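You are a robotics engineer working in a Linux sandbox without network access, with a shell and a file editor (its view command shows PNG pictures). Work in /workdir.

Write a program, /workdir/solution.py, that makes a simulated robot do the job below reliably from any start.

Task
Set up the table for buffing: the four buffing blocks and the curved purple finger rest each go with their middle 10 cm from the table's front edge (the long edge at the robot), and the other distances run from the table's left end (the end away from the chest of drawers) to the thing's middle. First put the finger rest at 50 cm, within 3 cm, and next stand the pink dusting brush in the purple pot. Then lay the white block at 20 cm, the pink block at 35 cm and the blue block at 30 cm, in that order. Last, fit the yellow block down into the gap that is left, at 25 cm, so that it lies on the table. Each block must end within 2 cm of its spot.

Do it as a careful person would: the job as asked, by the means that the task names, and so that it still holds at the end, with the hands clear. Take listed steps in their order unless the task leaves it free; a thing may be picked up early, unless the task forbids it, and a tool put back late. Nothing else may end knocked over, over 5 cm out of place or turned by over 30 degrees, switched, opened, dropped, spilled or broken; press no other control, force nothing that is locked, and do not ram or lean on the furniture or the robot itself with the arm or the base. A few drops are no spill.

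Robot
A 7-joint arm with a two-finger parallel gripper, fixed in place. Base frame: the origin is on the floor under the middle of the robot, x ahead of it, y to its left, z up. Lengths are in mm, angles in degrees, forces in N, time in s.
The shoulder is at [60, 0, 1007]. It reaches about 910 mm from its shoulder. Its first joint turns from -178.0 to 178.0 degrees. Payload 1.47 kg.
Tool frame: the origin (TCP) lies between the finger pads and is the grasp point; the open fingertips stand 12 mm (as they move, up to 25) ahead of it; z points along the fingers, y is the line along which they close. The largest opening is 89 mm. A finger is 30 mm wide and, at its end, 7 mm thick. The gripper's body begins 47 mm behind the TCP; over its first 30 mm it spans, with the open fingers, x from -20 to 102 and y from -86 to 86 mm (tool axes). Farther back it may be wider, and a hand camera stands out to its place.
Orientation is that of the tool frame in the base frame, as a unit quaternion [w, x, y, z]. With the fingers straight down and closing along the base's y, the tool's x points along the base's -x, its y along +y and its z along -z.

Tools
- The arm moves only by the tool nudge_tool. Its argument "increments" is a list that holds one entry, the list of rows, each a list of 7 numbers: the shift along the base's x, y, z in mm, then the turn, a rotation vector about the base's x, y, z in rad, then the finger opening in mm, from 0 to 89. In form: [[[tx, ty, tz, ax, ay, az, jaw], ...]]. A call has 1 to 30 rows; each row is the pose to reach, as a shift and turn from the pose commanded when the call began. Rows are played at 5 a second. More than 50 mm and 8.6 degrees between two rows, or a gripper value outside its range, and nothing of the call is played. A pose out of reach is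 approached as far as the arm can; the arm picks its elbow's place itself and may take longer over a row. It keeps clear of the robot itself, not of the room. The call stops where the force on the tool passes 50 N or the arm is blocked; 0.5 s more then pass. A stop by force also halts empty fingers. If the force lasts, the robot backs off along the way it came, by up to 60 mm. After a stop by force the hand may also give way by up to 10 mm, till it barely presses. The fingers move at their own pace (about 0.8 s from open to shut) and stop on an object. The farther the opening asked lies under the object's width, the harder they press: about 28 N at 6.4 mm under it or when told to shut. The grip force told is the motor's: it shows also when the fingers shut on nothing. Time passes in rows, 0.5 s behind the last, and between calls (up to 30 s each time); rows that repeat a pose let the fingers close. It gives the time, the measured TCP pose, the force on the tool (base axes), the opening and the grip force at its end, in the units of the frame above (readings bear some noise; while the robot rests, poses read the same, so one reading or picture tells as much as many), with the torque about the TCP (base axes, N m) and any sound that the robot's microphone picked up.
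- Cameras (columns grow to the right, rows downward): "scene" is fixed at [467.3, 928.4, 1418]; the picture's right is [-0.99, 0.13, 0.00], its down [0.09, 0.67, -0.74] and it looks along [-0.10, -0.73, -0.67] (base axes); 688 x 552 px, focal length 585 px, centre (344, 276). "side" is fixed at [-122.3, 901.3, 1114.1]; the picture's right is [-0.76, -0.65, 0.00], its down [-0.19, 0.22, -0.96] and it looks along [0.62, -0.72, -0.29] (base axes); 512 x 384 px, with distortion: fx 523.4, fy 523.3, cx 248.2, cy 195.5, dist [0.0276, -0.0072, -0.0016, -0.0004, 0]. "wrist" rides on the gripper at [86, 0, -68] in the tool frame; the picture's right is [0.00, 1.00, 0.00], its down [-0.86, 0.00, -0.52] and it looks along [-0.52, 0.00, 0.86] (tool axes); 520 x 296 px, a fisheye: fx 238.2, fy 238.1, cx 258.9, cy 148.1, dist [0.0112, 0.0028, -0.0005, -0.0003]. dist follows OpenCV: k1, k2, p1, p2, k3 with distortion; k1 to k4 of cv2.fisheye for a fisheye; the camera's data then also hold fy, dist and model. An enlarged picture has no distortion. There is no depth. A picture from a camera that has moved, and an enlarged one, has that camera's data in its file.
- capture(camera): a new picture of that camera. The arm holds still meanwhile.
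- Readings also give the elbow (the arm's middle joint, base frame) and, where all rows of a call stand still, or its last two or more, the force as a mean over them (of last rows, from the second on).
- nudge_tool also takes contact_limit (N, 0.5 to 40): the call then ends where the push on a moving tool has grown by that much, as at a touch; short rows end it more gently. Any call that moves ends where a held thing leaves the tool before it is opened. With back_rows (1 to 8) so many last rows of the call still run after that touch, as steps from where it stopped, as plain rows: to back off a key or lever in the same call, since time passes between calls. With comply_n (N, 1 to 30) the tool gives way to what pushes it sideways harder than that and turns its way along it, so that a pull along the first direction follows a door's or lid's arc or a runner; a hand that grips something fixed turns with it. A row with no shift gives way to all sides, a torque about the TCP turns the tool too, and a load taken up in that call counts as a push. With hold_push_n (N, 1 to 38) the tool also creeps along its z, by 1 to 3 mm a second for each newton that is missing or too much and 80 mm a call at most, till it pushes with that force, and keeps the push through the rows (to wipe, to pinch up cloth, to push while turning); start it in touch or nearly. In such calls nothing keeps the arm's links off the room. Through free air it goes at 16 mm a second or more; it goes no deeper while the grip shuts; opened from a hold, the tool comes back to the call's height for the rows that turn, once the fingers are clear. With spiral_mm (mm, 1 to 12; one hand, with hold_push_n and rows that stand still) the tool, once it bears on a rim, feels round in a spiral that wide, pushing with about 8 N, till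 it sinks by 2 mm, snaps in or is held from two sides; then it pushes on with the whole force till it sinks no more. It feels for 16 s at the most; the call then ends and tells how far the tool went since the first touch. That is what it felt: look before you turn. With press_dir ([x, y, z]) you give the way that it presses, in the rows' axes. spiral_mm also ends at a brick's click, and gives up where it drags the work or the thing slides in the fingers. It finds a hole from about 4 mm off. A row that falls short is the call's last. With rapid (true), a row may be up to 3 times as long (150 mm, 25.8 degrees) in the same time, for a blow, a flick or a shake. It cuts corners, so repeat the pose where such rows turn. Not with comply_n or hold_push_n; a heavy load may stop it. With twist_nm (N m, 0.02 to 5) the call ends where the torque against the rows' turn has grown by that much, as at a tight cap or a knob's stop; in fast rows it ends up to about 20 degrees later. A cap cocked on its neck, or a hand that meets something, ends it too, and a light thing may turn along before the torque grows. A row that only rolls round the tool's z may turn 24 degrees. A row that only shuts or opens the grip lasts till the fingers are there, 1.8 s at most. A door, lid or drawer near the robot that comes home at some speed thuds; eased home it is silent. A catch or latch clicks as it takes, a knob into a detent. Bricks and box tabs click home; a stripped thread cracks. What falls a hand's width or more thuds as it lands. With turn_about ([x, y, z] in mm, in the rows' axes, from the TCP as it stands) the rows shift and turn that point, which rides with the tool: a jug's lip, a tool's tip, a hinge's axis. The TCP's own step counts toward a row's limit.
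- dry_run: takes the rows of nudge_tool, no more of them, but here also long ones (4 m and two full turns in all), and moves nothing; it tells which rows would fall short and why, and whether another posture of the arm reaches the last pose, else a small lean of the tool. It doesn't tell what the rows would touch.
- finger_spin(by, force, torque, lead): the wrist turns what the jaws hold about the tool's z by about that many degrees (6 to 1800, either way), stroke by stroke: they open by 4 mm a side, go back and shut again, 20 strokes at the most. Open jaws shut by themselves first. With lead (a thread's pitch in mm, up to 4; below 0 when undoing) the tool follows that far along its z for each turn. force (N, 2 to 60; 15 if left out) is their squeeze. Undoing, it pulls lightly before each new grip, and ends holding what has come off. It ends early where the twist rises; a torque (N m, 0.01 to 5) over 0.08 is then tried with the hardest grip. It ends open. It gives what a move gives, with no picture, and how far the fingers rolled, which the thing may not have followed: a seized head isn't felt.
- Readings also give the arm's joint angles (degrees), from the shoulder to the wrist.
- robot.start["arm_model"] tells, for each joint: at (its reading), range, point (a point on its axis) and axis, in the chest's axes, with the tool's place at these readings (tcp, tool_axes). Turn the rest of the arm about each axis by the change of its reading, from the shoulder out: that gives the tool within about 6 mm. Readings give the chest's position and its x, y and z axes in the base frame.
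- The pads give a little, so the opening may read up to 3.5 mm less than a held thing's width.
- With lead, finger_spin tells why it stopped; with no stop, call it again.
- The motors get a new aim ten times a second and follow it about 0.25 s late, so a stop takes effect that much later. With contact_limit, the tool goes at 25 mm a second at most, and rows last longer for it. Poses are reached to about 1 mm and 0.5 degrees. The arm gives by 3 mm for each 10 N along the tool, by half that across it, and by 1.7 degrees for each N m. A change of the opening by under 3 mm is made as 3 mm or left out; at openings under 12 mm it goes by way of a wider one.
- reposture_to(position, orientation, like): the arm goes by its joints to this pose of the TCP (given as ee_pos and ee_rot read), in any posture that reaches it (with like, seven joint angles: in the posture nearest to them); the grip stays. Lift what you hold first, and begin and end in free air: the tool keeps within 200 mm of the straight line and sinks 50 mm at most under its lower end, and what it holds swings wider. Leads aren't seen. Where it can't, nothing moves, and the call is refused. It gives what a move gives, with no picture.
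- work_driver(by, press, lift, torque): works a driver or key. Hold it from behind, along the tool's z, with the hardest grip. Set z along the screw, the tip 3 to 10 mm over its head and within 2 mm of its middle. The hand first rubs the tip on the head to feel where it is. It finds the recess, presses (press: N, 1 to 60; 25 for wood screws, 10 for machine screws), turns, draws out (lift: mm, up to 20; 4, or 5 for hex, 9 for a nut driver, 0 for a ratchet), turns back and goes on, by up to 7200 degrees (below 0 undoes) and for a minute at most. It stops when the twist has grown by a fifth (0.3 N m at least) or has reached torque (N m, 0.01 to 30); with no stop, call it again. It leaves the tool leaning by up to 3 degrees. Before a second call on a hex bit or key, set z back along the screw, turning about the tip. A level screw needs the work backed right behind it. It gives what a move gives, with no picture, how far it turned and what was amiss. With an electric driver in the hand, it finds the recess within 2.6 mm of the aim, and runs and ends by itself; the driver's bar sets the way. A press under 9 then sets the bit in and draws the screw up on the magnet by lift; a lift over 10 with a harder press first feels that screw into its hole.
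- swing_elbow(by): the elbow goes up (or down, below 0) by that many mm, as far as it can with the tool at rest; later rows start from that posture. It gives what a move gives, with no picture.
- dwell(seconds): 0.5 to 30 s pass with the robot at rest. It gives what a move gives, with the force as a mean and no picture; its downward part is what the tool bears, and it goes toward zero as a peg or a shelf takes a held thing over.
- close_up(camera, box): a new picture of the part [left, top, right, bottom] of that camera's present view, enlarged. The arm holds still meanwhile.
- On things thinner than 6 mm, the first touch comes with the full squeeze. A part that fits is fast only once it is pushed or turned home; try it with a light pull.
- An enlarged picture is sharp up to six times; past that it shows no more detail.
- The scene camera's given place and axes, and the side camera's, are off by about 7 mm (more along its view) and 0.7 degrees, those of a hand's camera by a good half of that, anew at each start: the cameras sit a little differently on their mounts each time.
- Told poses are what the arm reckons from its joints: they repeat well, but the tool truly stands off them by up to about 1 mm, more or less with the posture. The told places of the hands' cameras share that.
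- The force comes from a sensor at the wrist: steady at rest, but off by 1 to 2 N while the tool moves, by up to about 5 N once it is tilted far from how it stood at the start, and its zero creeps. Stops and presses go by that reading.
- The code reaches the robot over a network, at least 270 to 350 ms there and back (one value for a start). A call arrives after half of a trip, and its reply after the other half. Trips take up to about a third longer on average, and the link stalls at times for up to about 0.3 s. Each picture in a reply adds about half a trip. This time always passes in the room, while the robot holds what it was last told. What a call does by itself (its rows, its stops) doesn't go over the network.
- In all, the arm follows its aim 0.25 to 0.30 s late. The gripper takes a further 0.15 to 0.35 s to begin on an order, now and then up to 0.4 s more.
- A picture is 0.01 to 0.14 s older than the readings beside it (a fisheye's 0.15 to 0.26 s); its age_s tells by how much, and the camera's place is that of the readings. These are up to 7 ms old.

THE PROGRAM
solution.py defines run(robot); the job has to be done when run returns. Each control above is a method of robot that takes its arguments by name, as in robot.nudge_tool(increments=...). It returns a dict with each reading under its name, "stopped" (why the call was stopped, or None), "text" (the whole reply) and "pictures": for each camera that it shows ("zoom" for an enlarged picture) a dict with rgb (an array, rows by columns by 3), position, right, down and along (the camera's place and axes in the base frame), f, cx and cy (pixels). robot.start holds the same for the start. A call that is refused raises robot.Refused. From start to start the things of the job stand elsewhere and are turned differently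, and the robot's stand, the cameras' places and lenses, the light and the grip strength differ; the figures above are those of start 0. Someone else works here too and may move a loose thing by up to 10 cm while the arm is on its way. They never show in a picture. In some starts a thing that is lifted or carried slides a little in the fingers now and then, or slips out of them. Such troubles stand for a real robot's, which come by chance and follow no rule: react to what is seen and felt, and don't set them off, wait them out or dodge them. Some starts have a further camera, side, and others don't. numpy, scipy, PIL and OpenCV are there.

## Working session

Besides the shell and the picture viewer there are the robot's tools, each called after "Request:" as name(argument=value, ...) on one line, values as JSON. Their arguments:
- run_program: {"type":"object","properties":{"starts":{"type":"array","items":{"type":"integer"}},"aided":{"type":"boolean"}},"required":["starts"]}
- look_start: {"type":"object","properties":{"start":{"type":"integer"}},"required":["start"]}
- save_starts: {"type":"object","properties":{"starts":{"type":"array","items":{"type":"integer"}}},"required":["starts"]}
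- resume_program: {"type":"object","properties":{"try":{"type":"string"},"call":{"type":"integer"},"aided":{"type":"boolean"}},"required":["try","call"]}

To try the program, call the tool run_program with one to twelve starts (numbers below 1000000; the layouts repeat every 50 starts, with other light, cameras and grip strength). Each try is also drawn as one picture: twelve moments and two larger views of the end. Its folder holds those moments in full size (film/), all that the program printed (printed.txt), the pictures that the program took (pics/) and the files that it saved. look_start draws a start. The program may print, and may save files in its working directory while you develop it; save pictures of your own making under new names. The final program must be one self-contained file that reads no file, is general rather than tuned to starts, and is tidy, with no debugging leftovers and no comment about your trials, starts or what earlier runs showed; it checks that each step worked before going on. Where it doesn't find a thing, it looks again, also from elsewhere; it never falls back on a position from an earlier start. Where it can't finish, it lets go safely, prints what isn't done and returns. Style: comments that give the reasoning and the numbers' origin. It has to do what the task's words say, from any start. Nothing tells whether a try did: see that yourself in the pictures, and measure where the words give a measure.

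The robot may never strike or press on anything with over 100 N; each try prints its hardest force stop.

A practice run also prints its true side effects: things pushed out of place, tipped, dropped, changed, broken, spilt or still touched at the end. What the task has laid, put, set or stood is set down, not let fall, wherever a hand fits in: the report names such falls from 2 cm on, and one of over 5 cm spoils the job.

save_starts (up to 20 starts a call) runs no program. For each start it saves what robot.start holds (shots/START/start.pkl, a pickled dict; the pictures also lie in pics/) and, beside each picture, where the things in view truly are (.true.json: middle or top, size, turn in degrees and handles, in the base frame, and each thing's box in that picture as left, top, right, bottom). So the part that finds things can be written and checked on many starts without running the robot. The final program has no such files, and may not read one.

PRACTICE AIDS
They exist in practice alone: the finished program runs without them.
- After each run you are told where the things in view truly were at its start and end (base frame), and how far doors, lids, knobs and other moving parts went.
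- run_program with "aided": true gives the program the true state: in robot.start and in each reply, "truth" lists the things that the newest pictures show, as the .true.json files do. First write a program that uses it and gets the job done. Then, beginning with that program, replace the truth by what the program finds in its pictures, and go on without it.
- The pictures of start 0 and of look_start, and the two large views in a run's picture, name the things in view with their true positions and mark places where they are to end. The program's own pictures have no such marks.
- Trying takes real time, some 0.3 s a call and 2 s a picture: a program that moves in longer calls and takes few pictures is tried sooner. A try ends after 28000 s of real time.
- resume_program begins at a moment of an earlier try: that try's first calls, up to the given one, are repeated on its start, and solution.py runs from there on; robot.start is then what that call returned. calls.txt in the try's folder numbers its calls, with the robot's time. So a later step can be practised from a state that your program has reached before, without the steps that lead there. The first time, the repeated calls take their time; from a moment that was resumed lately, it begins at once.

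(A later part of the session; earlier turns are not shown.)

Request:
run_program(starts=[0], aided=true)

```text
start 0: the program ran to its end; ended at 86 s after 50 calls; force stops 0; side effects: none; picture: runs/006_start0/film.png
truly, at the start (base frame, mm): glitter finger rest middle [523.0, 116.0, 771.0], turned -114.0 degrees; table front strip top [325.0, 50.0, 760.0], turned -90.0 degrees; dusting brush middle [662.0, 452.0, 770.0], turned 83.0 degrees; brush pot middle [541.0, 375.0, 800.0], turned 161.0 degrees; buffing block middle [404.0, 608.0, 772.0], turned 0.0 degrees; buffing block middle [414.0, 156.0, 772.0], turned 0.0 degrees; buffing block middle [433.0, 315.0, 772.0], turned 0.0 degrees; buffing block middle [405.0, 490.0, 772.0], turned 0.0 degrees
truly, at the end (base frame, mm): glitter finger rest middle [523.0, 116.0, 771.0], turned -114.0 degrees; table front strip top [325.0, 50.0, 760.0], turned -90.0 degrees; dusting brush middle [662.0, 452.0, 770.0], turned 83.0 degrees; brush pot middle [541.0, 375.0, 800.0], turned 161.0 degrees; buffing block middle [404.0, 608.0, 772.0], turned 0.0 degrees; buffing block middle [414.0, 156.0, 772.0], turned 0.0 degrees; buffing block middle [433.0, 315.0, 772.0], turned 0.0 degrees; buffing block middle [405.0, 490.0, 772.0], turned 0.0 degrees; left table drawer middle [396.0, 450.0, 662.0], slid to 0.0 (shut 0.0, open 300.0); lilac powder lid middle [575.0, 275.0, 788.0], turned -75.0 degrees; lilac powder jar middle [575.0, 275.0, 775.0], turned -75.0 degrees; sanding bit middle [565.0, 491.0, 783.0], turned to 0.0 degrees (shut 0.0, open 360.0); cordless nail drill middle [565.0, 570.0, 783.0], turned -90.0 degrees; drill cradle middle [565.0, 570.0, 771.0], turned -90.0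 degrees; drill switch middle [565.0, 582.0, 794.0], slid to -0.0 (shut 0.0, open 8.0); white powder lid middle [665.0, 285.0, 788.0], turned -65.0 degrees
truly, parts that move: sanding bit turns from 0 (shut) to 360 (open) degrees: 0 at the start, 0 to 0 on the way, 0 at the end; left table drawer slides from 0 (shut) to 300 (open) mm: 0 at the start, 0 to 0 on the way, 0 at the end; drill switch slides from 0 (shut) to 8 (open) mm: -0 at the start, -0 to -0 on the way, -0 at the end; dust collector switch turns from -12 (shut) to 12 (open) degrees: -12 at the start, -12 to -12 on the way, -12 at the end
mmanded pose now lies on the row's line, as far along as the tool got 27.6
    [290.2, 350.4, 772.3] [0.31, -0.49, 0.92]
70 69.7 [290.0, 349.7, 778.7] [-0.1, 0.0, 1.4] stopped in row 7: the force on the tool changed by as much as was asked; the commanded pose now lies on the row's line, as far along as the tool got 34.5
    [290.0, 349.7, 778.7] [-0.17, -0.05, 1.11]
55 54.7 [290.0, 350.5, 782.0] [-0.1, 0.2, 1.0] stopped in row 6: the force on the tool changed by as much as was asked; the commanded pose now lies on the row's line, as far along as the tool got 41.2
    [290.1, 350.5, 782.0] [-0.04, 0.17, 0.72]
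40 39.6 [289.9, 349.6, 784.2] [-0.2, -0.6, 0.8] stopped in row 6: the force on the tool changed by as much as was asked; the commanded pose now lies on the row's line, as far along as the tool got 47.7
    [289.9, 349.6, 784.2] [-0.08, -0.5, 0.51]
30 29.5 [290.1, 350.8, 785.0] [0.0, -0.2, 0.7] stopped in row 5: the force on the tool changed by as much as was asked; the commanded pose now lies on the row's line, as far along as the tool got 54.2
    [290.1, 350.8, 784.9] [0.1, -0.24, 0.77]
14 13.7 [289.9, 349.5, 785.1] [0.5, -0.3, 0.8] stopped in row 5: the force on the tool changed by as much as was asked; the commanded pose now lies on the row's line, as far along as the tool got 60.7
    [289.9, 349.5, 785.1] [0.53, -0.22, 0.72]
0 0.0 [290.2, 350.2, 784.2] [0.0, -0.1, 0.5] stopped in row 5: the force on the tool changed by as much as was asked; the commanded pose now lies on the row's line, as far along as the tool got 67.7
    [290.3, 350.2, 784.2] [-0.08, -0.25, 0.65]
pit 20 14.0 [289.6, 349.9, 788.8] [0.1, -0.1, 1.0] stopped in row 9: the force on the tool changed by as much as was asked; the commanded pose now lies on the row's line, as far along as the tool got 75.4
    [289.6, 349.9, 788.8] [0.16, -0.04, 0.56]
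pit 45 14.0 [290.7, 349.9, 788.3] [0.2, 0.0, 0.8] stopped in row 10: the force on the tool changed by as much as was asked; the commanded pose now lies on the row's line, as far along as the tool got 83.3
    [290.6, 349.9, 788.3] [0.32, 0.02, 0.32]
clock: 84.7
ee_pos: [290.6, 349.9, 788.3]
ee_rot: [-0.383, 0.001, 0.924, 0.001]
ft_force: [0.3, 0.0, 0.3]
mean force: [0.32, 0.02, 0.32]
wrist_torque: [-0.01, -0.01, 0.0]
gripper_width: 14.0
grasp_force: 0.0
joint angles: [39.7, 32.1, 2.1, 108.7, 27.9, 77.3, -153.8]
elbow: [212.9, 129.0, 1227.0]
chest position: [0.1, 0.0, 1007.1]
chest axes: [[1.0, 0.0, 0.0], [0.0, 1.0, 0.0], [0.0, 0.0, 1.0]]
```

```bash
cd /workdir; head -8 runs/006_start0/printed.txt | cut -c1-150; python3 - <<'E'
import pickle,cv2,numpy as np,glob
o=pickle.load(open('runs/006_start0/out.pkl','rb'))
ims=[]
for k,r in o.items():
    p=r['pictures']['zoom']; im=cv2.resize(p['rgb'][:,:,::-1].copy(),None,fx=1.6,fy=1.6,interpolation=cv2.INTER_CUBIC)
    im=(255*(im/255.)**0.7).astype(np.uint8)
    T,R=r['pose']
    def px(q):
        d=T+R@np.array(q,float)-p['position']; return (int(1.6*(p['cx']+p['f']*(d@p['right'])/(d@p['along']))),int(1.6*(p['cy']+p['f']*(d@p['down'])/(d@p['along']))))
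    for a in range(-120,121,20):
        for z in range(-160,41,20):
            q=[a,0,z] if k=='d' else [0,a,z]
            cv2.circle(im,px(q),2,(0,0,255) if (a==0 or z==0) else (0,200,0),-1)
    ims.append(im)
cv2.imwrite('v/a.png',np.vstack([np.hstack(ims[:2]),np.hstack(ims[2:])]))
E
```

```text
88.7
40.0
14.0
40.0
89 88.7 [290.2, 350.4, 772.3] [0.1, -0.5, 1.2] stopped in row 10: the force on the tool changed by as much as was asked; the commanded pose now lies o
    [290.2, 350.4, 772.3] [0.31, -0.49, 0.92]
70 69.7 [290.0, 349.7, 778.7] [-0.1, 0.0, 1.4] stopped in row 7: the force on the tool changed by as much as was asked; the commanded pose now lies on
    [290.0, 349.7, 778.7] [-0.17, -0.05, 1.11]
```

View /workdir/v/a.png

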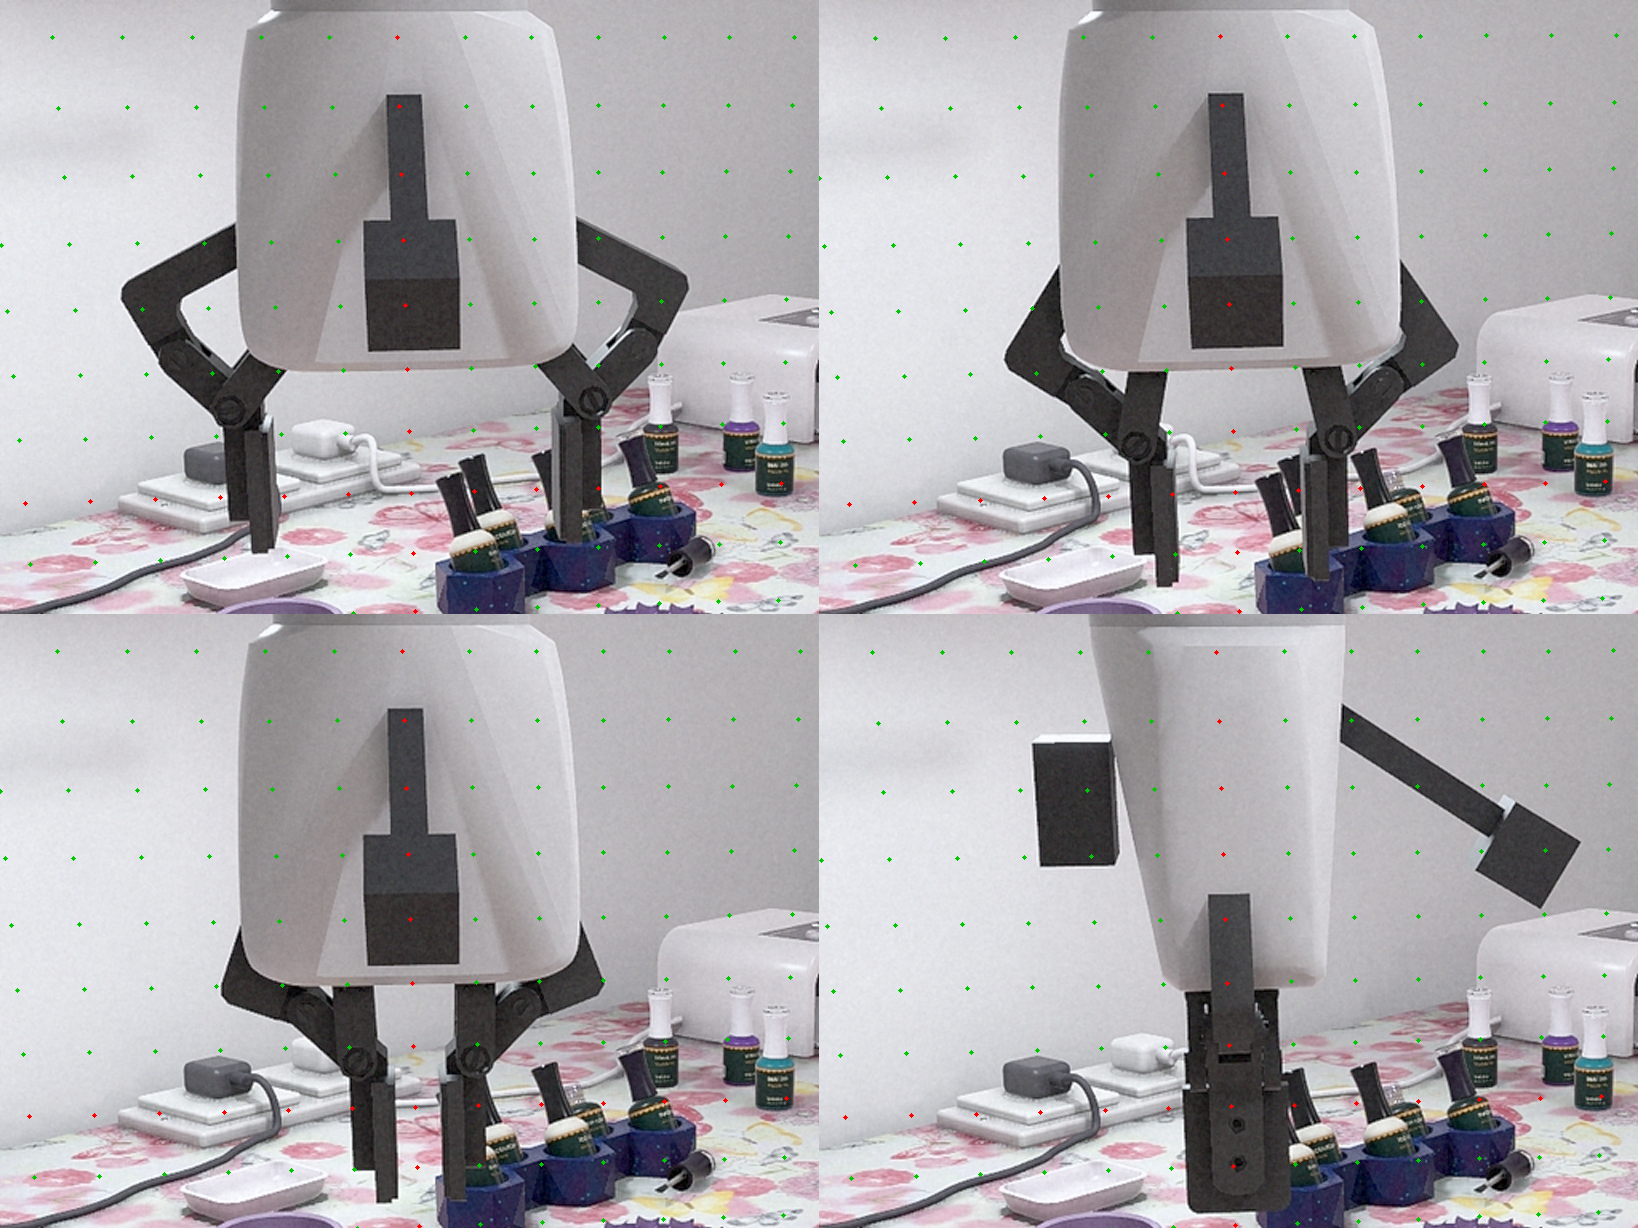

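```bash
cd /workdir; cat > dev/arm0.py <<'E'
import math, pickle, time
import numpy as np, cv2
from scipy.spatial.transform import Rotation as Rot
UP=np.array([0,0,1.])
def unit(v): return v/np.linalg.norm(v,axis=-1,keepdims=True)
def turn(axis,deg): return Rot.from_rotvec(np.radians(deg)*np.asarray(axis,float)).as_matrix()
def hand(heading,pitch=0.,roll=0.):
    return turn(UP,heading)@turn([1,0,0],roll)@turn([0,1,0],pitch)@np.diag([-1.,1,-1])
def q2R(q): return Rot.from_quat([q[1],q[2],q[3],q[0]]).as_matrix()
class Arm:
    def __init__(s,robot):
        s.r=robot; s.take(robot.start); s.jaw=89.
        m=robot.start['arm_model']; pt=np.array(m['point']); 
        s.sh=np.array(robot.start['chest position'])+pt[1]
        s.upper=np.linalg.norm(pt[3]-pt[1]); s.fore=np.linalg.norm(pt[5]-pt[3])
        z=np.array(m['tool_axes'])[2]; d=np.array(m['tcp'])-pt[5]
        s.length=d@z; s.offset=np.linalg.norm(d-s.length*z)
        s.kink=math.acos(np.array(m['axis'][4])@unit(pt[5]-pt[3]))
    def take(s,rep):
        s.rep=rep; s.p=np.array(rep['ee_pos'],float); s.R=q2R(rep['ee_rot'])
    def posture(s,p,R):
        z=R[:,2]; F=p-s.length*z-s.sh; f=unit(F)
        for _ in range(4):
            n=unit(f-(f@z)*z); W=F-s.offset*n; d=np.linalg.norm(W)
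            dip=math.acos(np.clip((d*d+s.fore**2-s.upper**2)/(2*d*s.fore),-1,1))+s.kink
            w=W/d; f=w*math.cos(dip)-unit(UP-w[2]*w)*math.sin(dip)
        return s.upper+s.fore-d, math.degrees(math.atan2(np.cross(n,R[:,0])@z,n@R[:,0])), math.degrees(math.acos(f@z))
    def way(s,p0,R0,p1,R1,step=45,ang=8):
        swing=Rot.align_vectors([R1[:,2]],[R0[:,2]])[0]
        rest=Rot.from_matrix((swing.as_matrix()@R0).T@R1).as_rotvec()[2]
        j0=s.posture(p0,R0)[1]; j1=s.posture(p1,R1)[1]
        return swing,rest,j0,j1
    def move(s,p,R=None,jaw=None,step=45,ang=8,**kw):
        p=np.array(p,float); R=s.R if R is None else R
        if jaw is not None: s.jaw=jaw
        p0,R0=s.p,s.R
        swing=Rot.align_vectors([R[:,2]],[R0[:,2]])[0].as_rotvec()
        Rs=Rot.from_rotvec(swing).as_matrix()@R0
        spin=Rot.from_matrix(Rs.T@R).as_rotvec()[2]
        j=s.rep['joint angles'][6]
        free=(s.posture(p,Rs)[1]-s.posture(p0,R0)[1]+180)%360-180
        end=j+free+math.degrees(spin)
        if abs(end)>185: spin-=math.copysign(2*math.pi,end)
        n=max(1,math.ceil(np.linalg.norm(p-p0)/step),math.ceil(math.degrees(math.hypot(np.linalg.norm(swing),spin))/ang))
        poses=[(p0+(p-p0)*t,Rot.from_rotvec(swing*t).as_matrix()@R0@turn(UP,math.degrees(spin)*t)) for t in np.arange(1,n+1)/n]
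        for i in range(0,n,20):
            rows=[[*(q-s.p),*Rot.from_matrix(Q@s.R.T).as_rotvec(),s.jaw] for q,Q in poses[i:i+20]]
            if i+20>=n: rows+=[rows[-1]]*2
            s.take(s.r.nudge_tool(increments=[[[float(x) for x in r] for r in rows]],**kw))
            if s.rep['stopped']: break
        return s.rep
def table_of(robot):
    t=[x for x in robot.start['truth'] if x['name']=='table front strip'][0]
    a=math.radians(t['yaw']+90)
    back=np.array([math.cos(a),math.sin(a),0]); left=np.array([-math.sin(a),math.cos(a),0])
    o=np.array(t['top'])-135*back+750*left
    return o,back,left,t['yaw']+90
E
cat dev/arm0.py > solution.py; cat >> solution.py <<'E'
CAM=np.array([86,0,-68.])
def run(robot):
    A=Arm(robot); o,b,l,yaw=table_of(robot)
    print(A.sh,A.upper,A.fore,A.length,A.offset,A.kink, robot.start['joint angles'],A.posture(A.p,A.R))
    P=lambda u,v,h:o+v*b-u*l+[0,0,h]
    out={'start':robot.start,'table':(o,b,l,yaw),'survey':[],'near':[]}
    def look(c,R):
        c=c.copy()
        while A.posture(c-R@CAM,R)[0]<20: c-=10*unit((c-A.sh)*[1,1,0])
        r=A.move(c-R@CAM,R)
        print(np.round(c-o),np.round(A.p-(c-R@CAM),1),r['stopped'],r['joint angles'],np.round(A.posture(A.p,A.R)),r['clock'])
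        r=robot.capture(camera='wrist'); p=r['pictures']['wrist']; p['tcp']=(A.p,A.R); p['truth']=r['truth']; p['jaw']=r['gripper_width']
        return p
    for u,v,h,hd,pit in [(500,10,330,-25,0),(250,0,330,10,0),(120,120,300,-130,31),(170,360,320,-160,31),(400,380,330,-180,31),(620,380,320,-180,31),(850,370,330,-180,31),(780,130,320,-150,31),(400,170,350,-180,31)]:
        out['survey'].append(look(P(u,v,h),hand(yaw+hd,pit)))
    for t in robot.start['truth']:
        if t['name'] in('glitter finger rest','dusting brush','brush pot','buffing block'):
            c=np.array(t['centre']); c[2]=760+230; c-=b*(-40)
            p=look(c,hand(yaw+180,25)); 
            r=robot.close_up(camera='wrist',box=[150,20,370,240]); z=r['pictures']['zoom']; z['tcp']=p['tcp']; z['jaw']=p['jaw']
            out['near'].append((t,p,z))
    print(robot.dry_run(increments=[[[400,300,0,0,0,0,89]]]))
    pickle.dump(out,open('out.pkl','wb'))
E
```

```text
(no output)
```

Request:
run_program(starts=[27], aided=true)

```text
start 27: the program crashed; ended at 5 s after 2 calls; force stops 0; side effects: none; picture: runs/007_start27/film.png
truly, at the start (base frame, mm): glitter finger rest middle [197.0, -552.0, 771.0], turned -142.0 degrees; table front strip top [100.0, -325.0, 760.0], turned 180.0 degrees; dusting brush middle [502.0, -662.0, 770.0], turned -7.0 degrees; brush pot middle [444.0, -581.0, 800.0], turned 164.0 degrees; buffing block middle [772.0, -418.0, 772.0], turned -90.0 degrees; buffing block middle [260.0, -430.0, 772.0], turned -90.0 degrees; buffing block middle [481.0, -430.0, 772.0], turned -90.0 degrees; buffing block middle [548.0, -406.0, 772.0], turned -90.0 degrees
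truly, at the end (base frame, mm): glitter finger rest middle [197.0, -552.0, 771.0], turned -142.0 degrees; table front strip top [100.0, -325.0, 760.0], turned 180.0 degrees; dusting brush middle [502.0, -662.0, 770.0], turned -7.0 degrees; brush pot middle [444.0, -581.0, 800.0], turned 164.0 degrees; buffing block middle [772.0, -418.0, 772.0], turned -90.0 degrees; buffing block middle [260.0, -430.0, 772.0], turned -90.0 degrees; buffing block middle [481.0, -430.0, 772.0], turned -90.0 degrees; buffing block middle [548.0, -406.0, 772.0], turned -90.0 degrees; lilac powder lid middle [325.0, -575.0, 788.0], turned -165.0 degrees; lilac powder jar middle [325.0, -575.0, 775.0], turned -165.0 degrees; sanding bit middle [541.0, -565.0, 783.0], turned to 0.0 degrees (shut 0.0, open 360.0); emery board middle [-50.0, -330.0, 762.0], turned 180.0 degrees
truly, parts that move: left table drawer slides from 0 (shut) to 300 (open) mm: 0 at the start, 0 to 0 on the way, 0 at the end; sanding bit turns from 0 (shut) to 360 (open) degrees: 0 at the start, 0 to 0 on the way, 0 at the end
[6.000e+01 2.000e-01 1.007e+03] 297.71160541705456 351.14055590318816 246.73369 75.94841701534983 0.22225477703096302 [100.1, -53.6, -55.3, 101.0, -44.7, 109.6, -138.9] (np.float64(158.6620640390983), -179.84360992321274, 88.4209254021298)
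[-500.  -10.  330.] [ 0.  -0.1 -0.5] None [43.3, -62.7, -57.5, 122.9, -49.2, 98.9, -67.5] [ 250. -113.   72.] 4.1
Traceback (most recent call last):
  File "solution.py", line 72, in run
    out['survey'].append(look(P(u,v,h),hand(yaw+hd,pit)))
                         ~~~~^^^^^^^^^^^^^^^^^^^^^^^^^^^
  File "solution.py", line 69, in look
    r=robot.capture(camera='wrist'); p=r['pictures']['wrist']; p['tcp']=(A.p,A.R); p['truth']=r['truth']; p['jaw']=r['gripper_width']
                                                                                                                   ~^^^^^^^^^^^^^^^^^
KeyError: 'gripper_width'
```

```bash
cd /workdir; python3 - <<'E'
import pickle,os,numpy as np
for s in sorted(int(x) for x in os.listdir('shots')):
    d=pickle.load(open(f'shots/{s}/start.pkl','rb'))
    if abs(d['joint angles'][2])>3 or s<4: print(s,d['ee_pos'],d['ee_rot'],d['joint angles'],d['elbow'])
E
```

```text
0 [69.1, 377.8, 1059.6] [0.0, 0.0, 1.0, 0.0] [87.4, -19.6, 1.0, 121.4, 0.3, 78.2, -91.7] [57.0, -49.1, 1301.0]
1 [263.3, 455.2, 1120.4] [0.0, 0.0, 1.0, 0.001] [65.0, 5.2, 1.0, 85.6, -0.1, 89.2, -114.0] [92.2, 72.1, 1294.1]
2 [354.1, 112.1, 1154.6] [0.0, 0.001, 1.0, 0.0] [71.2, -36.4, -30.9, 111.9, -18.1, 99.9, -137.8] [40.9, -138.9, 1269.9]
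3 [238.8, 420.2, 1154.5] [0.0, 0.0, 1.0, 0.0] [66.2, -1.7, 0.8, 87.9, 0.0, 93.7, -113.1] [76.8, 39.8, 1301.1]
4 [387.6, 57.9, 1072.5] [0.0, 0.001, 1.0, 0.0] [76.4, -46.3, -43.6, 124.2, -29.9, 92.6, -138.3] [52.0, -188.9, 1236.9]
15 [363.6, 154.8, 1126.5] [-0.001, -0.001, 1.0, -0.002] [65.0, -29.2, -26.8, 114.4, -12.8, 92.3, -139.3] [37.9, -103.0, 1286.2]
16 [370.9, 123.9, 1063.3] [0.0, 0.001, 1.0, 0.0] [66.0, -35.2, -32.5, 126.9, -18.1, 84.1, -139.5] [32.0, -132.9, 1271.9]
17 [375.4, 64.7, 1114.1] [0.0, -0.001, 1.0, -0.001] [75.7, -44.3, -39.2, 118.3, -26.5, 97.9, -138.6] [48.9, -178.2, 1245.1]
18 [384.9, 72.6, 1105.1] [0.0, 0.0, 1.0, 0.0] [79.4, -44.2, -41.9, 118.3, -27.9, 96.6, -136.9] [62.0, -179.9, 1244.0]
22 [439.4, 120.7, 1054.6] [0.002, 0.001, 1.0, -0.001] [91.2, -35.2, -55.8, 117.3, -28.8, 84.9, -136.3] [105.9, -144.0, 1263.0]
23 [362.3, 147.9, 1091.8] [0.0, 0.0, 1.0, -0.001] [69.4, -33.4, -30.9, 121.6, -16.5, 88.1, -136.5] [42.0, -124.9, 1276.2]
27 [463.0, 1.3, 1125.4] [0.0, 0.0, 1.0, 0.0] [100.1, -53.6, -55.3, 101.0, -44.7, 109.6, -138.9] [141.0, -207.1, 1204.9]
31 [338.0, 227.2, 1151.7] [0.0, 0.0, 1.0, -0.001] [47.0, -20.7, -5.8, 107.0, -2.1, 93.7, -138.6] [27.0, -44.0, 1300.1]
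34 [372.0, 33.5, 1103.8] [0.0, -0.002, 1.0, -0.001] [74.1, -49.1, -40.0, 121.0, -29.6, 99.2, -140.0] [39.0, -196.8, 1229.1]
35 [467.2, 258.7, 1136.9] [0.0, 0.0, 1.0, 0.0] [24.1, 2.6, 8.7, 85.9, -0.4, 91.4, -147.3] [115.9, 34.0, 1296.9]
42 [450.3, 68.9, 1130.2] [0.0, 0.0, 1.0, 0.0] [86.5, -32.7, -53.7, 103.8, -26.0, 96.3, -145.5] [94.1, -135.0, 1270.0]
46 [389.3, 83.2, 1137.4] [0.0, 0.0, 1.0, 0.0] [84.7, -42.2, -42.7, 111.0, -27.7, 101.2, -135.4] [79.9, -171.0, 1250.0]
77 [452.1, -145.0, 1157.4] [-0.001, 0.0, 1.0, 0.0] [-55.5, -10.7, 30.4, 95.2, 5.4, 94.2, 154.9] [76.1, 23.1, 1302.9]
127 [435.4, -168.0, 1133.0] [-0.001, 0.0, 1.0, 0.0] [-46.7, -12.3, 19.3, 101.9, 4.1, 89.9, 152.2] [62.9, 22.0, 1304.0]
5027 [359.4, -261.4, 1156.2] [-0.001, 0.0, 1.0, 0.002] [-35.6, -13.1, -4.6, 99.4, -1.0, 93.8, 139.9] [44.9, 5.0, 1303.9]
```

```bash
cd /workdir; sed -i "s/p\['jaw'\]=r\['gripper_width'\]/p['jaw']=A.rep['gripper_width']/; s/r\['joint angles'\],np.round/r['joint angles'],r['elbow'],np.round/" solution.py; cp solution.py dev/probe3.py
```

```text
(no output)
```

Request:
run_program(starts=[27,4], aided=true)

```text
start 27: the program ran to its end; ended at 59 s after 40 calls; force stops 0; side effects: none; picture: runs/008_start27/film.png
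truly, at the start (base frame, mm): glitter finger rest middle [197.0, -552.0, 771.0], turned -142.0 degrees; table front strip top [100.0, -325.0, 760.0], turned 180.0 degrees; dusting brush middle [502.0, -662.0, 770.0], turned -7.0 degrees; brush pot middle [444.0, -581.0, 800.0], turned 164.0 degrees; buffing block middle [772.0, -418.0, 772.0], turned -90.0 degrees; buffing block middle [260.0, -430.0, 772.0], turned -90.0 degrees; buffing block middle [481.0, -430.0, 772.0], turned -90.0 degrees; buffing block middle [548.0, -406.0, 772.0], turned -90.0 degrees
truly, at the end (base frame, mm): glitter finger rest middle [197.0, -552.0, 771.0], turned -142.0 degrees; table front strip top [100.0, -325.0, 760.0], turned 180.0 degrees; dusting brush middle [502.0, -662.0, 770.0], turned -7.0 degrees; brush pot middle [444.0, -581.0, 800.0], turned 164.0 degrees; buffing block middle [772.0, -418.0, 772.0], turned -90.0 degrees; buffing block middle [260.0, -430.0, 772.0], turned -90.0 degrees; buffing block middle [481.0, -430.0, 772.0], turned -90.0 degrees; buffing block middle [548.0, -406.0, 772.0], turned -90.0 degrees; sanding bit middle [541.0, -565.0, 783.0], turned to 0.0 degrees (shut 0.0, open 360.0); drill switch middle [632.0, -565.0, 794.0], slid to -0.0 (shut 0.0, open 8.0); cordless nail drill middle [620.0, -565.0, 783.0], turned 180.0 degrees; drill cradle middle [620.0, -565.0, 771.0], turned 180.0 degrees; soak bowl middle [775.0, -530.0, 782.0], turned -180.0 degrees; lilac powder lid middle [325.0, -575.0, 788.0], turned -165.0 degrees; lilac powder jar middle [325.0, -575.0, 775.0], turned -165.0 degrees; dust collector switch middle [594.0, -733.0, 832.0], turned to -12.0 degrees (shut -12.0, open 12.0)
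truly, parts that move: left table drawer slides from 0 (shut) to 300 (open) mm: 0 at the start, 0 to 0 on the way, 0 at the end; sanding bit turns from 0 (shut) to 360 (open) degrees: 0 at the start, 0 to 0 on the way, 0 at the end; drill switch slides from 0 (shut) to 8 (open) mm: -0 at the start, -0 to -0 on the way, -0 at the end; dust collector switch turns from -12 (shut) to 12 (open) degrees: -12 at the start, -12 to -12 on the way, -12 at the end; collector fan turns from 0 (shut) to 360 (open) degrees: -0 at the start, -0 to -0 on the way, -0 at the end
ow 1 (row 1: the arm is stretched; short by 224.0 mm and 1.0 degrees; no clear posture reaches the last pose from here)', 'truth': [{'name': 'glitter finger rest', 'centre': [197.0, -552.0, 771.0], 'size': [70.0, 63.0, 22.0], 'yaw': -142.0, 'tilt': 0, 'foot_top_z': [760.0, 782.0]}, {'name': 'table front strip', 'top': [100.0, -325.0, 760.0], 'size': [1440.0, 250.0], 'yaw': 180.0}, {'name': 'dusting brush', 'centre': [502.0, -662.0, 770.0], 'size': [114.0, 24.0, 25.0], 'yaw': -7.0, 'tilt': 18, 'foot_top_z': [751.0, 788.0]}, {'name': 'brush pot', 'centre': [444.0, -581.0, 800.0], 'size': [62.0, 62.0, 80.0], 'yaw': 164.0, 'tilt': 0, 'foot_top_z': [760.0, 840.0]}, {'name': 'buffing block', 'centre': [772.0, -418.0, 772.0], 'size': [95.0, 25.0, 25.0], 'yaw': -90.0, 'tilt': 0, 'foot_top_z': [760.0, 785.0]}, {'name': 'buffing block', 'centre': [260.0, -430.0, 772.0], 'size': [95.0, 25.0, 25.0], 'yaw': -90.0, 'tilt': 0, 'foot_top_z': [760.0, 785.0]}, {'name': 'buffing block', 'centre': [481.0, -430.0, 772.0], 'size': [95.0, 25.0, 25.0], 'yaw': -90.0, 'tilt': 0, 'foot_top_z': [760.0, 785.0]}, {'name': 'buffing block', 'centre': [548.0, -406.0, 772.0], 'size': [95.0, 25.0, 25.0], 'yaw': -90.0, 'tilt': 0, 'foot_top_z': [760.0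, 785.0]}, {'name': 'sanding bit', 'centre': [541.0, -565.0, 783.0], 'moves': 'turns', 'axis': [-1.0, 0.0, 0.0], 'pivot': [620.0, -565.0, 783.0], 'now': 0.0, 'shut_open': [0.0, 360.0]}, {'name': 'drill switch', 'centre': [632.0, -565.0, 794.0], 'moves': 'slides', 'axis': [-1.0, 0.0, 0.0], 'now': -0.0, 'shut_open': [0.0, 8.0]}, {'name': 'cordless nail drill', 'centre': [620.0, -565.0, 783.0], 'size': [124.0, 20.0, 20.0], 'yaw': 180.0, 'tilt': 0, 'foot_top_z': [773.0, 793.0]}, {'name': 'drill cradle', 'centre': [620.0, -565.0, 771.0], 'size': [90.0, 40.0, 22.0], 'yaw': 180.0, 'tilt': 0, 'foot_top_z': [760.0, 782.0]}, {'name': 'soak bowl', 'centre': [775.0, -530.0, 782.0], 'size': [104.0, 101.0, 45.0], 'yaw': -180.0, 'tilt': 0, 'foot_top_z': [760.0, 805.0]}, {'name': 'lilac powder lid', 'centre': [325.0, -575.0, 788.0], 'size': [49.0, 49.0, 11.0], 'yaw': -165.0, 'tilt': 0, 'foot_top_z': [782.0, 793.0]}, {'name': 'lilac powder jar', 'centre': [325.0, -575.0, 775.0], 'size': [47.0, 47.0, 30.0], 'yaw': -165.0, 'tilt': 0, 'foot_top_z': [760.0, 790.0]}, {'name': 'dust collector switch', 'centre': [594.0, -733.0, 832.0], 'moves': 'turns', 'axis': [1.0, 0.0, 0.0], 'pivot': [594.0, -733.0, 831.0], 'now': -12.0, 'shut_open': [-12.0, 12.0]}], 'pictures': {}}

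start 4: the program ran to its end; ended at 58 s after 40 calls; force stops 0; side effects: none; picture: runs/008_start4/film.png
truly, at the start (base frame, mm): glitter finger rest middle [573.0, -55.0, 771.0], turned -146.0 degrees; table front strip top [375.0, 50.0, 760.0], turned -90.0 degrees; dusting brush middle [712.0, 452.0, 770.0], turned 83.0 degrees; brush pot middle [585.0, 366.0, 800.0], turned -9.0 degrees; buffing block middle [498.0, 595.0, 772.0], turned 0.0 degrees; buffing block middle [484.0, 193.0, 772.0], turned 0.0 degrees; buffing block middle [461.0, 297.0, 772.0], turned 0.0 degrees; buffing block middle [455.0, 490.0, 772.0], turned 0.0 degrees; emery board middle [380.0, -100.0, 762.0], turned -90.0 degrees; gold-stand nail tip middle [536.0, -166.0, 796.0], turned -28.0 degrees; gold tip stand middle [535.0, -165.0, 777.0], turned -28.0 degrees; top coat brush cap middle [709.0, 50.0, 809.0], turned -60.0 degrees; base coat gel brush cap middle [654.0, -2.0, 769.0], turned 15.0 degrees; dip base brush cap middle [710.0, 132.0, 809.0], turned -49.0 degrees; silver-stand nail tip middle [529.0, -225.0, 796.0], turned -10.0 degrees; matte top coat brush cap middle [708.0, -32.0, 808.0], turned -68.0 degrees
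truly, at the end (base frame, mm): glitter finger rest middle [573.0, -55.0, 771.0], turned -146.0 degrees; table front strip top [375.0, 50.0, 760.0], turned -90.0 degrees; dusting brush middle [712.0, 452.0, 770.0], turned 83.0 degrees; brush pot middle [585.0, 366.0, 800.0], turned -9.0 degrees; buffing block middle [498.0, 595.0, 772.0], turned 0.0 degrees; buffing block middle [484.0, 193.0, 772.0], turned 0.0 degrees; buffing block middle [461.0, 297.0, 772.0], turned 0.0 degrees; buffing block middle [455.0, 490.0, 772.0], turned 0.0 degrees; sanding bit middle [615.0, 491.0, 783.0], turned to 0.0 degrees (shut 0.0, open 360.0); drill switch middle [615.0, 582.0, 794.0], slid to -0.0 (shut 0.0, open 8.0); cordless nail drill middle [615.0, 570.0, 783.0], turned -90.0 degrees; drill cradle middle [615.0, 570.0, 771.0], turned -90.0 degrees; left table drawer middle [446.0, 450.0, 662.0], slid to 0.0 (shut 0.0, open 300.0); soak bowl middle [580.0, 725.0, 782.0], turned -90.0 degrees; lilac powder lid middle [625.0, 275.0, 788.0], turned -75.0 degrees; lilac powder jar middle [625.0, 275.0, 775.0], turned -75.0 degrees
truly, parts that move: left table drawer slides from 0 (shut) to 300 (open) mm: 0 at the start, 0 to 0 on the way, 0 at the end; sanding bit turns from 0 (shut) to 360 (open) degrees: 0 at the start, 0 to 0 on the way, 0 at the end; drill switch slides from 0 (shut) to 8 (open) mm: -0 at the start, -0 to -0 on the way, -0 at the end; dust collector switch turns from -12 (shut) to 12 (open) degrees: -12 at the start, -12 to -12 on the way, -12 at the end
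m here)', 'would fall short': 'row 1 (row 1: the arm is stretched; short by 340.0 mm and 0.0 degrees; no clear posture reaches the last pose from here)', 'truth': [{'name': 'glitter finger rest', 'centre': [573.0, -55.0, 771.0], 'size': [70.0, 63.0, 22.0], 'yaw': -146.0, 'tilt': 0, 'foot_top_z': [760.0, 782.0]}, {'name': 'table front strip', 'top': [375.0, 50.0, 760.0], 'size': [1440.0, 250.0], 'yaw': -90.0}, {'name': 'dusting brush', 'centre': [712.0, 452.0, 770.0], 'size': [114.0, 24.0, 25.0], 'yaw': 83.0, 'tilt': 18, 'foot_top_z': [751.0, 788.0]}, {'name': 'brush pot', 'centre': [585.0, 366.0, 800.0], 'size': [62.0, 62.0, 80.0], 'yaw': -9.0, 'tilt': 0, 'foot_top_z': [760.0, 840.0]}, {'name': 'buffing block', 'centre': [498.0, 595.0, 772.0], 'size': [95.0, 25.0, 25.0], 'yaw': 0.0, 'tilt': 0, 'foot_top_z': [760.0, 785.0]}, {'name': 'buffing block', 'centre': [484.0, 193.0, 772.0], 'size': [95.0, 25.0, 25.0], 'yaw': 0.0, 'tilt': 0, 'foot_top_z': [760.0, 785.0]}, {'name': 'buffing block', 'centre': [461.0, 297.0, 772.0], 'size': [95.0, 25.0, 25.0], 'yaw': 0.0, 'tilt': 0, 'foot_top_z': [760.0, 785.0]}, {'name': 'buffing block', 'centre': [455.0, 490.0, 772.0], 'size': [95.0, 25.0, 25.0], 'yaw': 0.0, 'tilt': 0, 'foot_top_z': [760.0, 785.0]}, {'name': 'sanding bit', 'centre': [615.0, 491.0, 783.0], 'moves': 'turns', 'axis': [0.0, -1.0, 0.0], 'pivot': [615.0, 570.0, 783.0], 'now': 0.0, 'shut_open': [0.0, 360.0]}, {'name': 'drill switch', 'centre': [615.0, 582.0, 794.0], 'moves': 'slides', 'axis': [0.0, -1.0, 0.0], 'now': -0.0, 'shut_open': [0.0, 8.0]}, {'name': 'cordless nail drill', 'centre': [615.0, 570.0, 783.0], 'size': [124.0, 20.0, 20.0], 'yaw': -90.0, 'tilt': 0, 'foot_top_z': [773.0, 793.0]}, {'name': 'drill cradle', 'centre': [615.0, 570.0, 771.0], 'size': [90.0, 40.0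, 22.0], 'yaw': -90.0, 'tilt': 0, 'foot_top_z': [760.0, 782.0]}, {'name': 'left table drawer', 'centre': [446.0, 450.0, 662.0], 'handles': [[255.0, 450.0, 674.0]], 'moves': 'slides', 'axis': [-1.0, 0.0, 0.0], 'now': 0.0, 'shut_open': [0.0, 300.0]}, {'name': 'soak bowl', 'centre': [580.0, 725.0, 782.0], 'size': [104.0, 101.0, 45.0], 'yaw': -90.0, 'tilt': 0, 'foot_top_z': [760.0, 805.0]}, {'name': 'lilac powder lid', 'centre': [625.0, 275.0, 788.0], 'size': [49.0, 49.0, 11.0], 'yaw': -75.0, 'tilt': 0, 'foot_top_z': [782.0, 793.0]}, {'name': 'lilac powder jar', 'centre': [625.0, 275.0, 775.0], 'size': [47.0, 47.0, 30.0], 'yaw': -75.0, 'tilt': 0, 'foot_top_z': [760.0, 790.0]}], 'pictures': {}}
```

```bash
cd /workdir; cut -c1-250 runs/008_start27/printed.txt; cut -c1-250 runs/008_start4/printed.txt | head -12; python3 - <<'E'
import pickle,cv2,numpy as np,glob
o=pickle.load(open('runs/008_start27/out.pkl','rb'))
ims=[p['rgb'][:,:,::-1] for p in o['survey']]
cv2.imwrite('v/a.png',np.vstack([np.hstack(ims[i:i+3]) for i in (0,3,6)]))
E
```

```text
[6.000e+01 2.000e-01 1.007e+03] 297.71160541705456 351.14055590318816 246.73369 75.94841701534983 0.22225477703096302 [100.1, -53.6, -55.3, 101.0, -44.7, 109.6, -138.9] (np.float64(158.6620640390983), -179.84360992321274, 88.4209254021298)
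[-500.  -10.  330.] [-0.3  0.  -0.2] None [43.1, -62.6, -57.5, 122.9, -49.0, 98.8, -67.8] [-89.8, -200.9, 1167.0] [ 250. -113.   72.] 4.1
[-250.    0.  330.] [0.2 0.1 0.5] None [114.3, -57.6, -93.3, 63.1, -59.4, 101.2, -99.9] [210.0, -205.1, 1161.9] [  47. -126.   83.] 7.3
[-120. -120.  300.] [ 0.1  0.1 -0.7] None [110.1, -49.2, -111.1, 88.9, -73.4, 54.9, 56.4] [186.2, -202.9, 1183.9] [119.  31.  30.] 12.7
[-177. -353.  320.] [0.  0.1 0.1] None [121.1, -61.0, -121.9, 48.9, -73.1, 69.4, 55.6] [237.0, -208.1, 1124.9] [21. 42. 53.] 15.6
[-400. -380.  330.] [-0.2  0.4 -0.2] None [82.4, -37.9, -113.6, 92.4, -66.9, 63.3, 76.5] [82.1, -201.1, 1224.9] [126.  59.  43.] 18.4
[-620. -380.  320.] [ 0.5 -0.3  0.3] None [24.2, -23.9, -88.1, 122.9, -58.7, 40.6, 60.9] [-25.0, -96.1, 1275.9] [246.  39.  25.] 21.2
[-850. -370.  330.] [-0.2  0.   0.2] None [-12.4, -43.6, -75.9, 129.4, -63.6, 43.6, 35.5] [-139.0, -8.0, 1228.0] [281. -15.  23.] 24.2
[-780. -130.  320.] [ 0.1 -0.2 -0.4] None [-97.1, -61.9, -8.2, 168.9, 17.2, 50.4, -50.9] [82.0, 233.0, 1190.9] [445. -64.  52.] 29.0
[-400. -170.  350.] [0.2 0.  0.2] None [-120.4, -43.4, 76.8, 123.6, 25.7, 47.9, 36.2] [201.1, 140.2, 1227.8] [229.  80.  51.] 32.6
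[-653. -402.  230.] [-0.7 -0.6  0.1] None [-116.3, 13.5, 41.0, 125.8, -37.0, 23.1, 43.7] [44.0, -110.9, 1283.0] [249.  31.  19.] 36.8
[-359. -495.  230.] [-0.   0.4 -0. ] None [-67.1, 56.6, 30.1, 55.7, -48.0, 58.2, 57.9] [188.9, -238.1, 1129.9] [29. 48. 51.] 40.5
[-406. -431.  230.] [ 0.2  0.2 -0.6] None [-78.4, 39.0, 34.0, 87.4, -50.4, 47.9, 67.2] [133.2, -208.0, 1207.1] [107.  54.  38.] 43.1
[-154. -219.  230.] [-0.2  0.6  0.9] None [-39.1, 55.8, 32.9, 55.5, -53.4, 71.7, 85.9] [285.0, -146.0, 1135.2] [29. 77. 63.] 47.0
[-590. -280.  230.] [-0.1 -0.5 -0. ] None [-88.7, -6.0, 25.6, 144.6, -25.3, 20.2, 49.4] [82.8, -15.9, 1303.0] [325.  55.  22.] 51.3
[-369. -280.  230.] [ 1.  -0.2 -0.3] None [-74.5, 24.1, 38.6, 108.9, -50.0, 45.9, 83.6] [133.9, -143.1, 1258.1] [179.  73.  38.] 54.6
[-302. -256.  230.] [-0.6 -0.1 -0.3] None [-63.6, 31.3, 36.7, 98.1, -51.7, 53.3, 88.4] [171.9, -155.1, 1236.1] [140.  77.  44.] 57.3
{'stopped': None, 'text': 'would fall short: row 1 (row 1: the arm is stretched; short by 224.0 mm and 1.0 degrees; no clear posture reaches the last pose from here)', 'would fall short': 'row 1 (row 1: the arm is stretched; short by 224.0 mm and 1.0
[5.9900e+01 1.0000e-01 1.0069e+03] 297.64317563149336 351.1628681965108 246.76482000000001 75.96851332969167 0.22277820174770677 [76.4, -46.3, -43.6, 124.2, -29.9, 92.6, -138.3] (np.float64(244.43887268558098), -169.88241586323255, 82.08128904360686)
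[  10. -500.  330.] [-0.4  0.2 -0.1] None [83.8, -24.1, -33.1, 127.3, -13.5, 73.9, -98.1] [79.9, -82.1, 1292.0] [ 250. -110.   72.] 2.1
[   0. -250.  330.] [ 0.2 -0.3 -0.1] None [82.4, 34.1, -28.4, 64.3, 15.8, 85.0, -133.2] [111.9, 198.0, 1223.9] [  42. -125.   84.] 5.4
[ 120. -120.  300.] [-0.3 -0.1  0.2] None [111.0, 41.5, -54.2, 90.3, 36.6, 36.1, -1.4] [21.9, 218.0, 1206.0] [113.  32.  32.] 10.8
[ 347. -185.  320.] [-0.1 -0.1 -0.5] None [81.5, 59.0, -56.7, 55.9, 35.3, 54.9, 21.4] [143.1, 257.1, 1132.9] [28. 45. 52.] 13.7
[ 380. -400.  330.] [0.4 0.3 0.3] None [98.5, 45.7, -74.0, 95.6, 34.4, 45.1, 21.5] [77.0, 224.8, 1201.0] [127.  61.  44.] 16.5
[ 380. -620.  320.] [-0.3 -0.4 -0.7] None [111.4, 27.4, -93.4, 127.1, 32.3, 27.8, -0.4] [61.1, 142.0, 1268.0] [250.  42.  26.] 19.5
[ 370. -850.  330.] [-0.1  0.   0.9] None [117.6, 16.7, -124.8, 134.7, 36.6, 27.8, -33.1] [72.2, 69.0, 1296.0] [291. -14.  22.] 22.5
[ 130. -780.  320.] [ 0.6  0.  -0. ] None [108.5, 82.8, -146.4, 163.8, 64.5, 96.6, -89.2] [-3.1, 280.0, 1087.0] [452. -62.  54.] 26.3
[ 170. -400.  350.] [-0.1  0.6 -0.2] None [119.4, 109.5, -130.9, 116.9, 85.8, 104.2, 8.0] [-47.1, 269.9, 942.0] [225.  82.  52.] 29.9
[ 373. -855.  230.] [-0.7 -0.9 -0.2] None [74.4, 82.7, -102.6, 132.5, 97.7, 81.7, -60.3] [187.1, 265.0, 1056.0] [305. -17.  15.] 34.1
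[ 504. -353.  230.] [ 0.7  0.8 -0.2] None [65.5, 87.8, -102.6, 47.7, 89.2, 77.0, 18.2] [227.9, 245.0, 1029.9] [21. 48. 53.] 38.9
```

View /workdir/v/a.png

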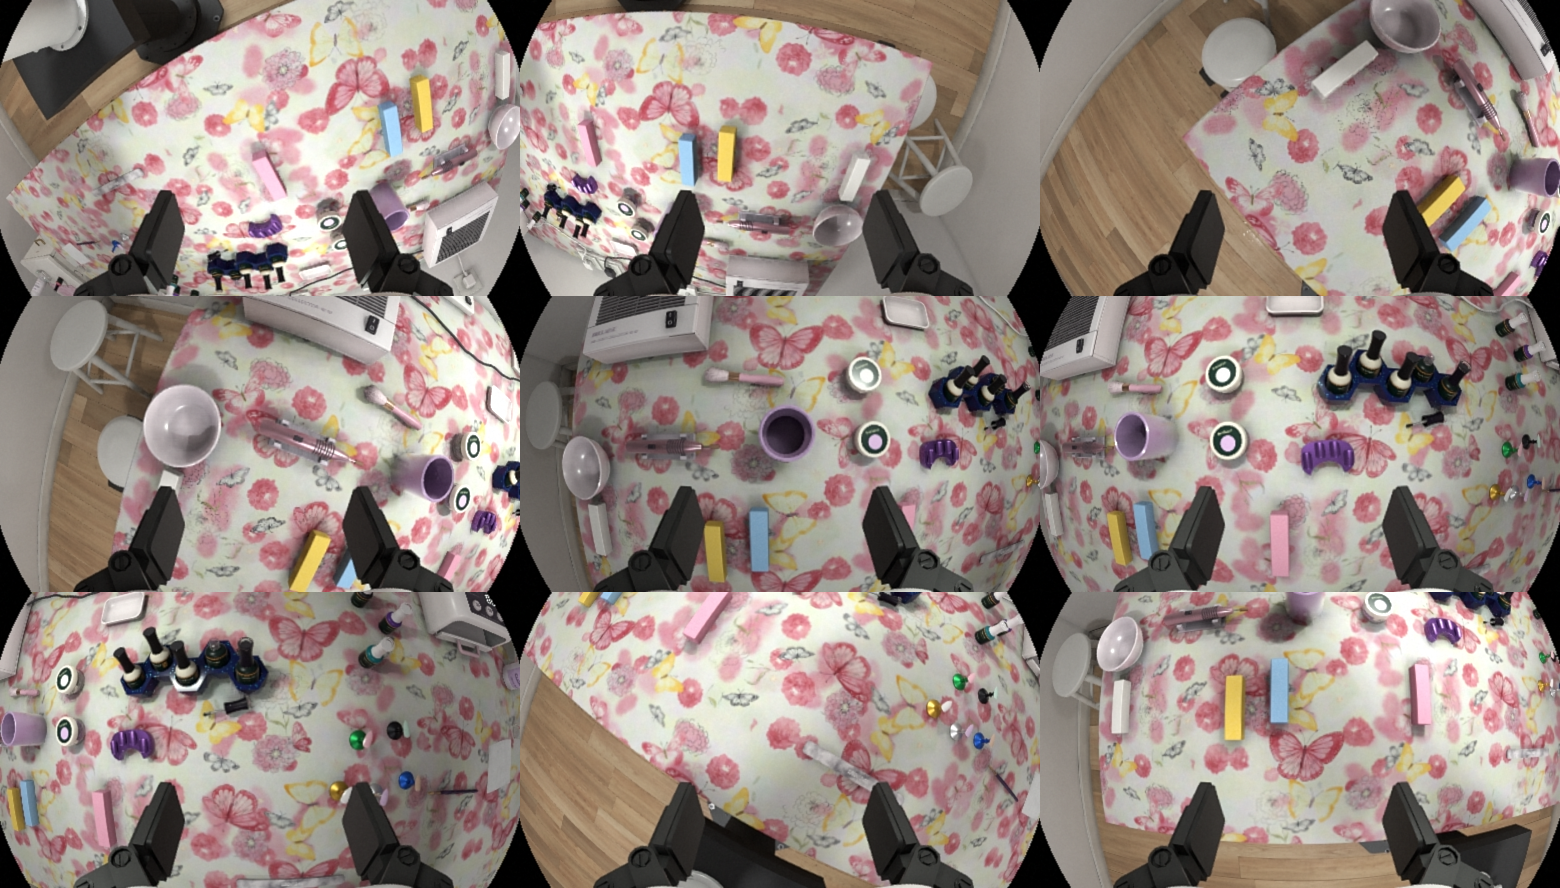

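```bash
cd /workdir; python3 - <<'E'
s=open('dev/arm0.py').read()
a=s.index("    def posture("); b=s.index("    def way(")
s=s[:a]+'''    def posture(s,p,R):
        z=R[:,2]; F=p-s.length*z-s.sh; f=unit(F)
        for _ in range(4):
            n=unit(f-(f@z)*z); W=F-s.offset*n; d=np.linalg.norm(W)
            dip=math.acos(np.clip((d*d+s.fore**2-s.upper**2)/(2*d*s.fore),-1,1))
            w=W/d; f=w*math.cos(dip+s.kink)-unit(UP-w[2]*w)*math.sin(dip+s.kink)
        rise=math.acos(np.clip((d*d+s.upper**2-s.fore**2)/(2*d*s.upper),-1,1))
        side=unit(np.cross(UP,w)); under=np.cross(side,f)
        j=np.degrees([math.atan2(w[1],w[0]),math.acos(w[2])-rise,0,rise+dip,math.atan2(np.cross(under,z)@f,under@z),math.acos(f@z),math.atan2(np.cross(n,R[:,0])@z,n@R[:,0])])+[0,-10.1,0,22.9,0,0,0]
        return s.upper+s.fore-d, j[6], j[5], j
    def jump(s,p,R):
        q=Rot.from_matrix(R).as_quat()
        s.take(s.r.reposture_to(position=[float(x) for x in p],orientation=[float(q[i]) for i in (3,0,1,2)],like=[float(x) for x in s.posture(p,R)[3]]))
        return s.rep
'''+s[b:]
open('dev/arm0.py','w').write(s)
E
cat dev/arm0.py > solution.py; cat >> solution.py <<'E'
CAM=np.array([86,0,-68.])
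def run(robot):
    A=Arm(robot); o,b,l,yaw=table_of(robot)
    P=lambda u,v,h:o+v*b-u*l+[0,0,h]
    out={'start':robot.start,'table':(o,b,l,yaw),'survey':[],'near':[]}
    log=open('log.txt','w')
    def look(c,R):
        c=c.copy()
        while A.posture(c-R@CAM,R)[0]<20: c-=10*unit((c-A.sh)*[1,1,0])
        r=A.jump(c-R@CAM,R)
        print(np.round(c-o),np.round(A.p-(c-R@CAM),1),r['stopped'],r['joint angles'],np.round(A.posture(A.p,A.R)[3]),r['clock'],file=log)
        r=robot.capture(camera='wrist'); p=r['pictures']['wrist']; p['tcp']=(A.p,A.R); p['truth']=r['truth']; p['jaw']=A.rep['gripper_width']
        return p
    for u,v,h,hd,pit in [(500,30,330,-25,0),(250,0,330,10,0),(120,120,310,-130,25),(170,360,320,-160,25),(400,400,330,-180,22),(620,400,320,-180,22),(850,400,330,-170,22),(720,170,320,-75,5),(400,210,350,-180,20)]:
        out['survey'].append(look(P(u,v,h),hand(yaw+hd,pit)))
    for t in robot.start['truth']:
        if t['name'] in('glitter finger rest','dusting brush','brush pot','buffing block'):
            c=np.array(t['centre']); c[2]=760+210; 
            far=np.hypot(c[0]-60,c[1])>690
            c+=b*(20 if far else 86)
            p=look(c,hand(yaw+180,30 if far else 0)); 
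            r=robot.close_up(camera='wrist',box=[150,10,370,230]); z=r['pictures']['zoom']; z['tcp']=p['tcp']; z['jaw']=p['jaw']
            out['near'].append((t,p,z))
    pickle.dump(out,open('out.pkl','wb')); log.close()
    A.jump(P(600,-150,300)+l*330,hand(yaw)); robot.close_up(camera='wrist',box=[230,0,290,60])
E
cp solution.py dev/probe4.py
```

```text
(no output)
```

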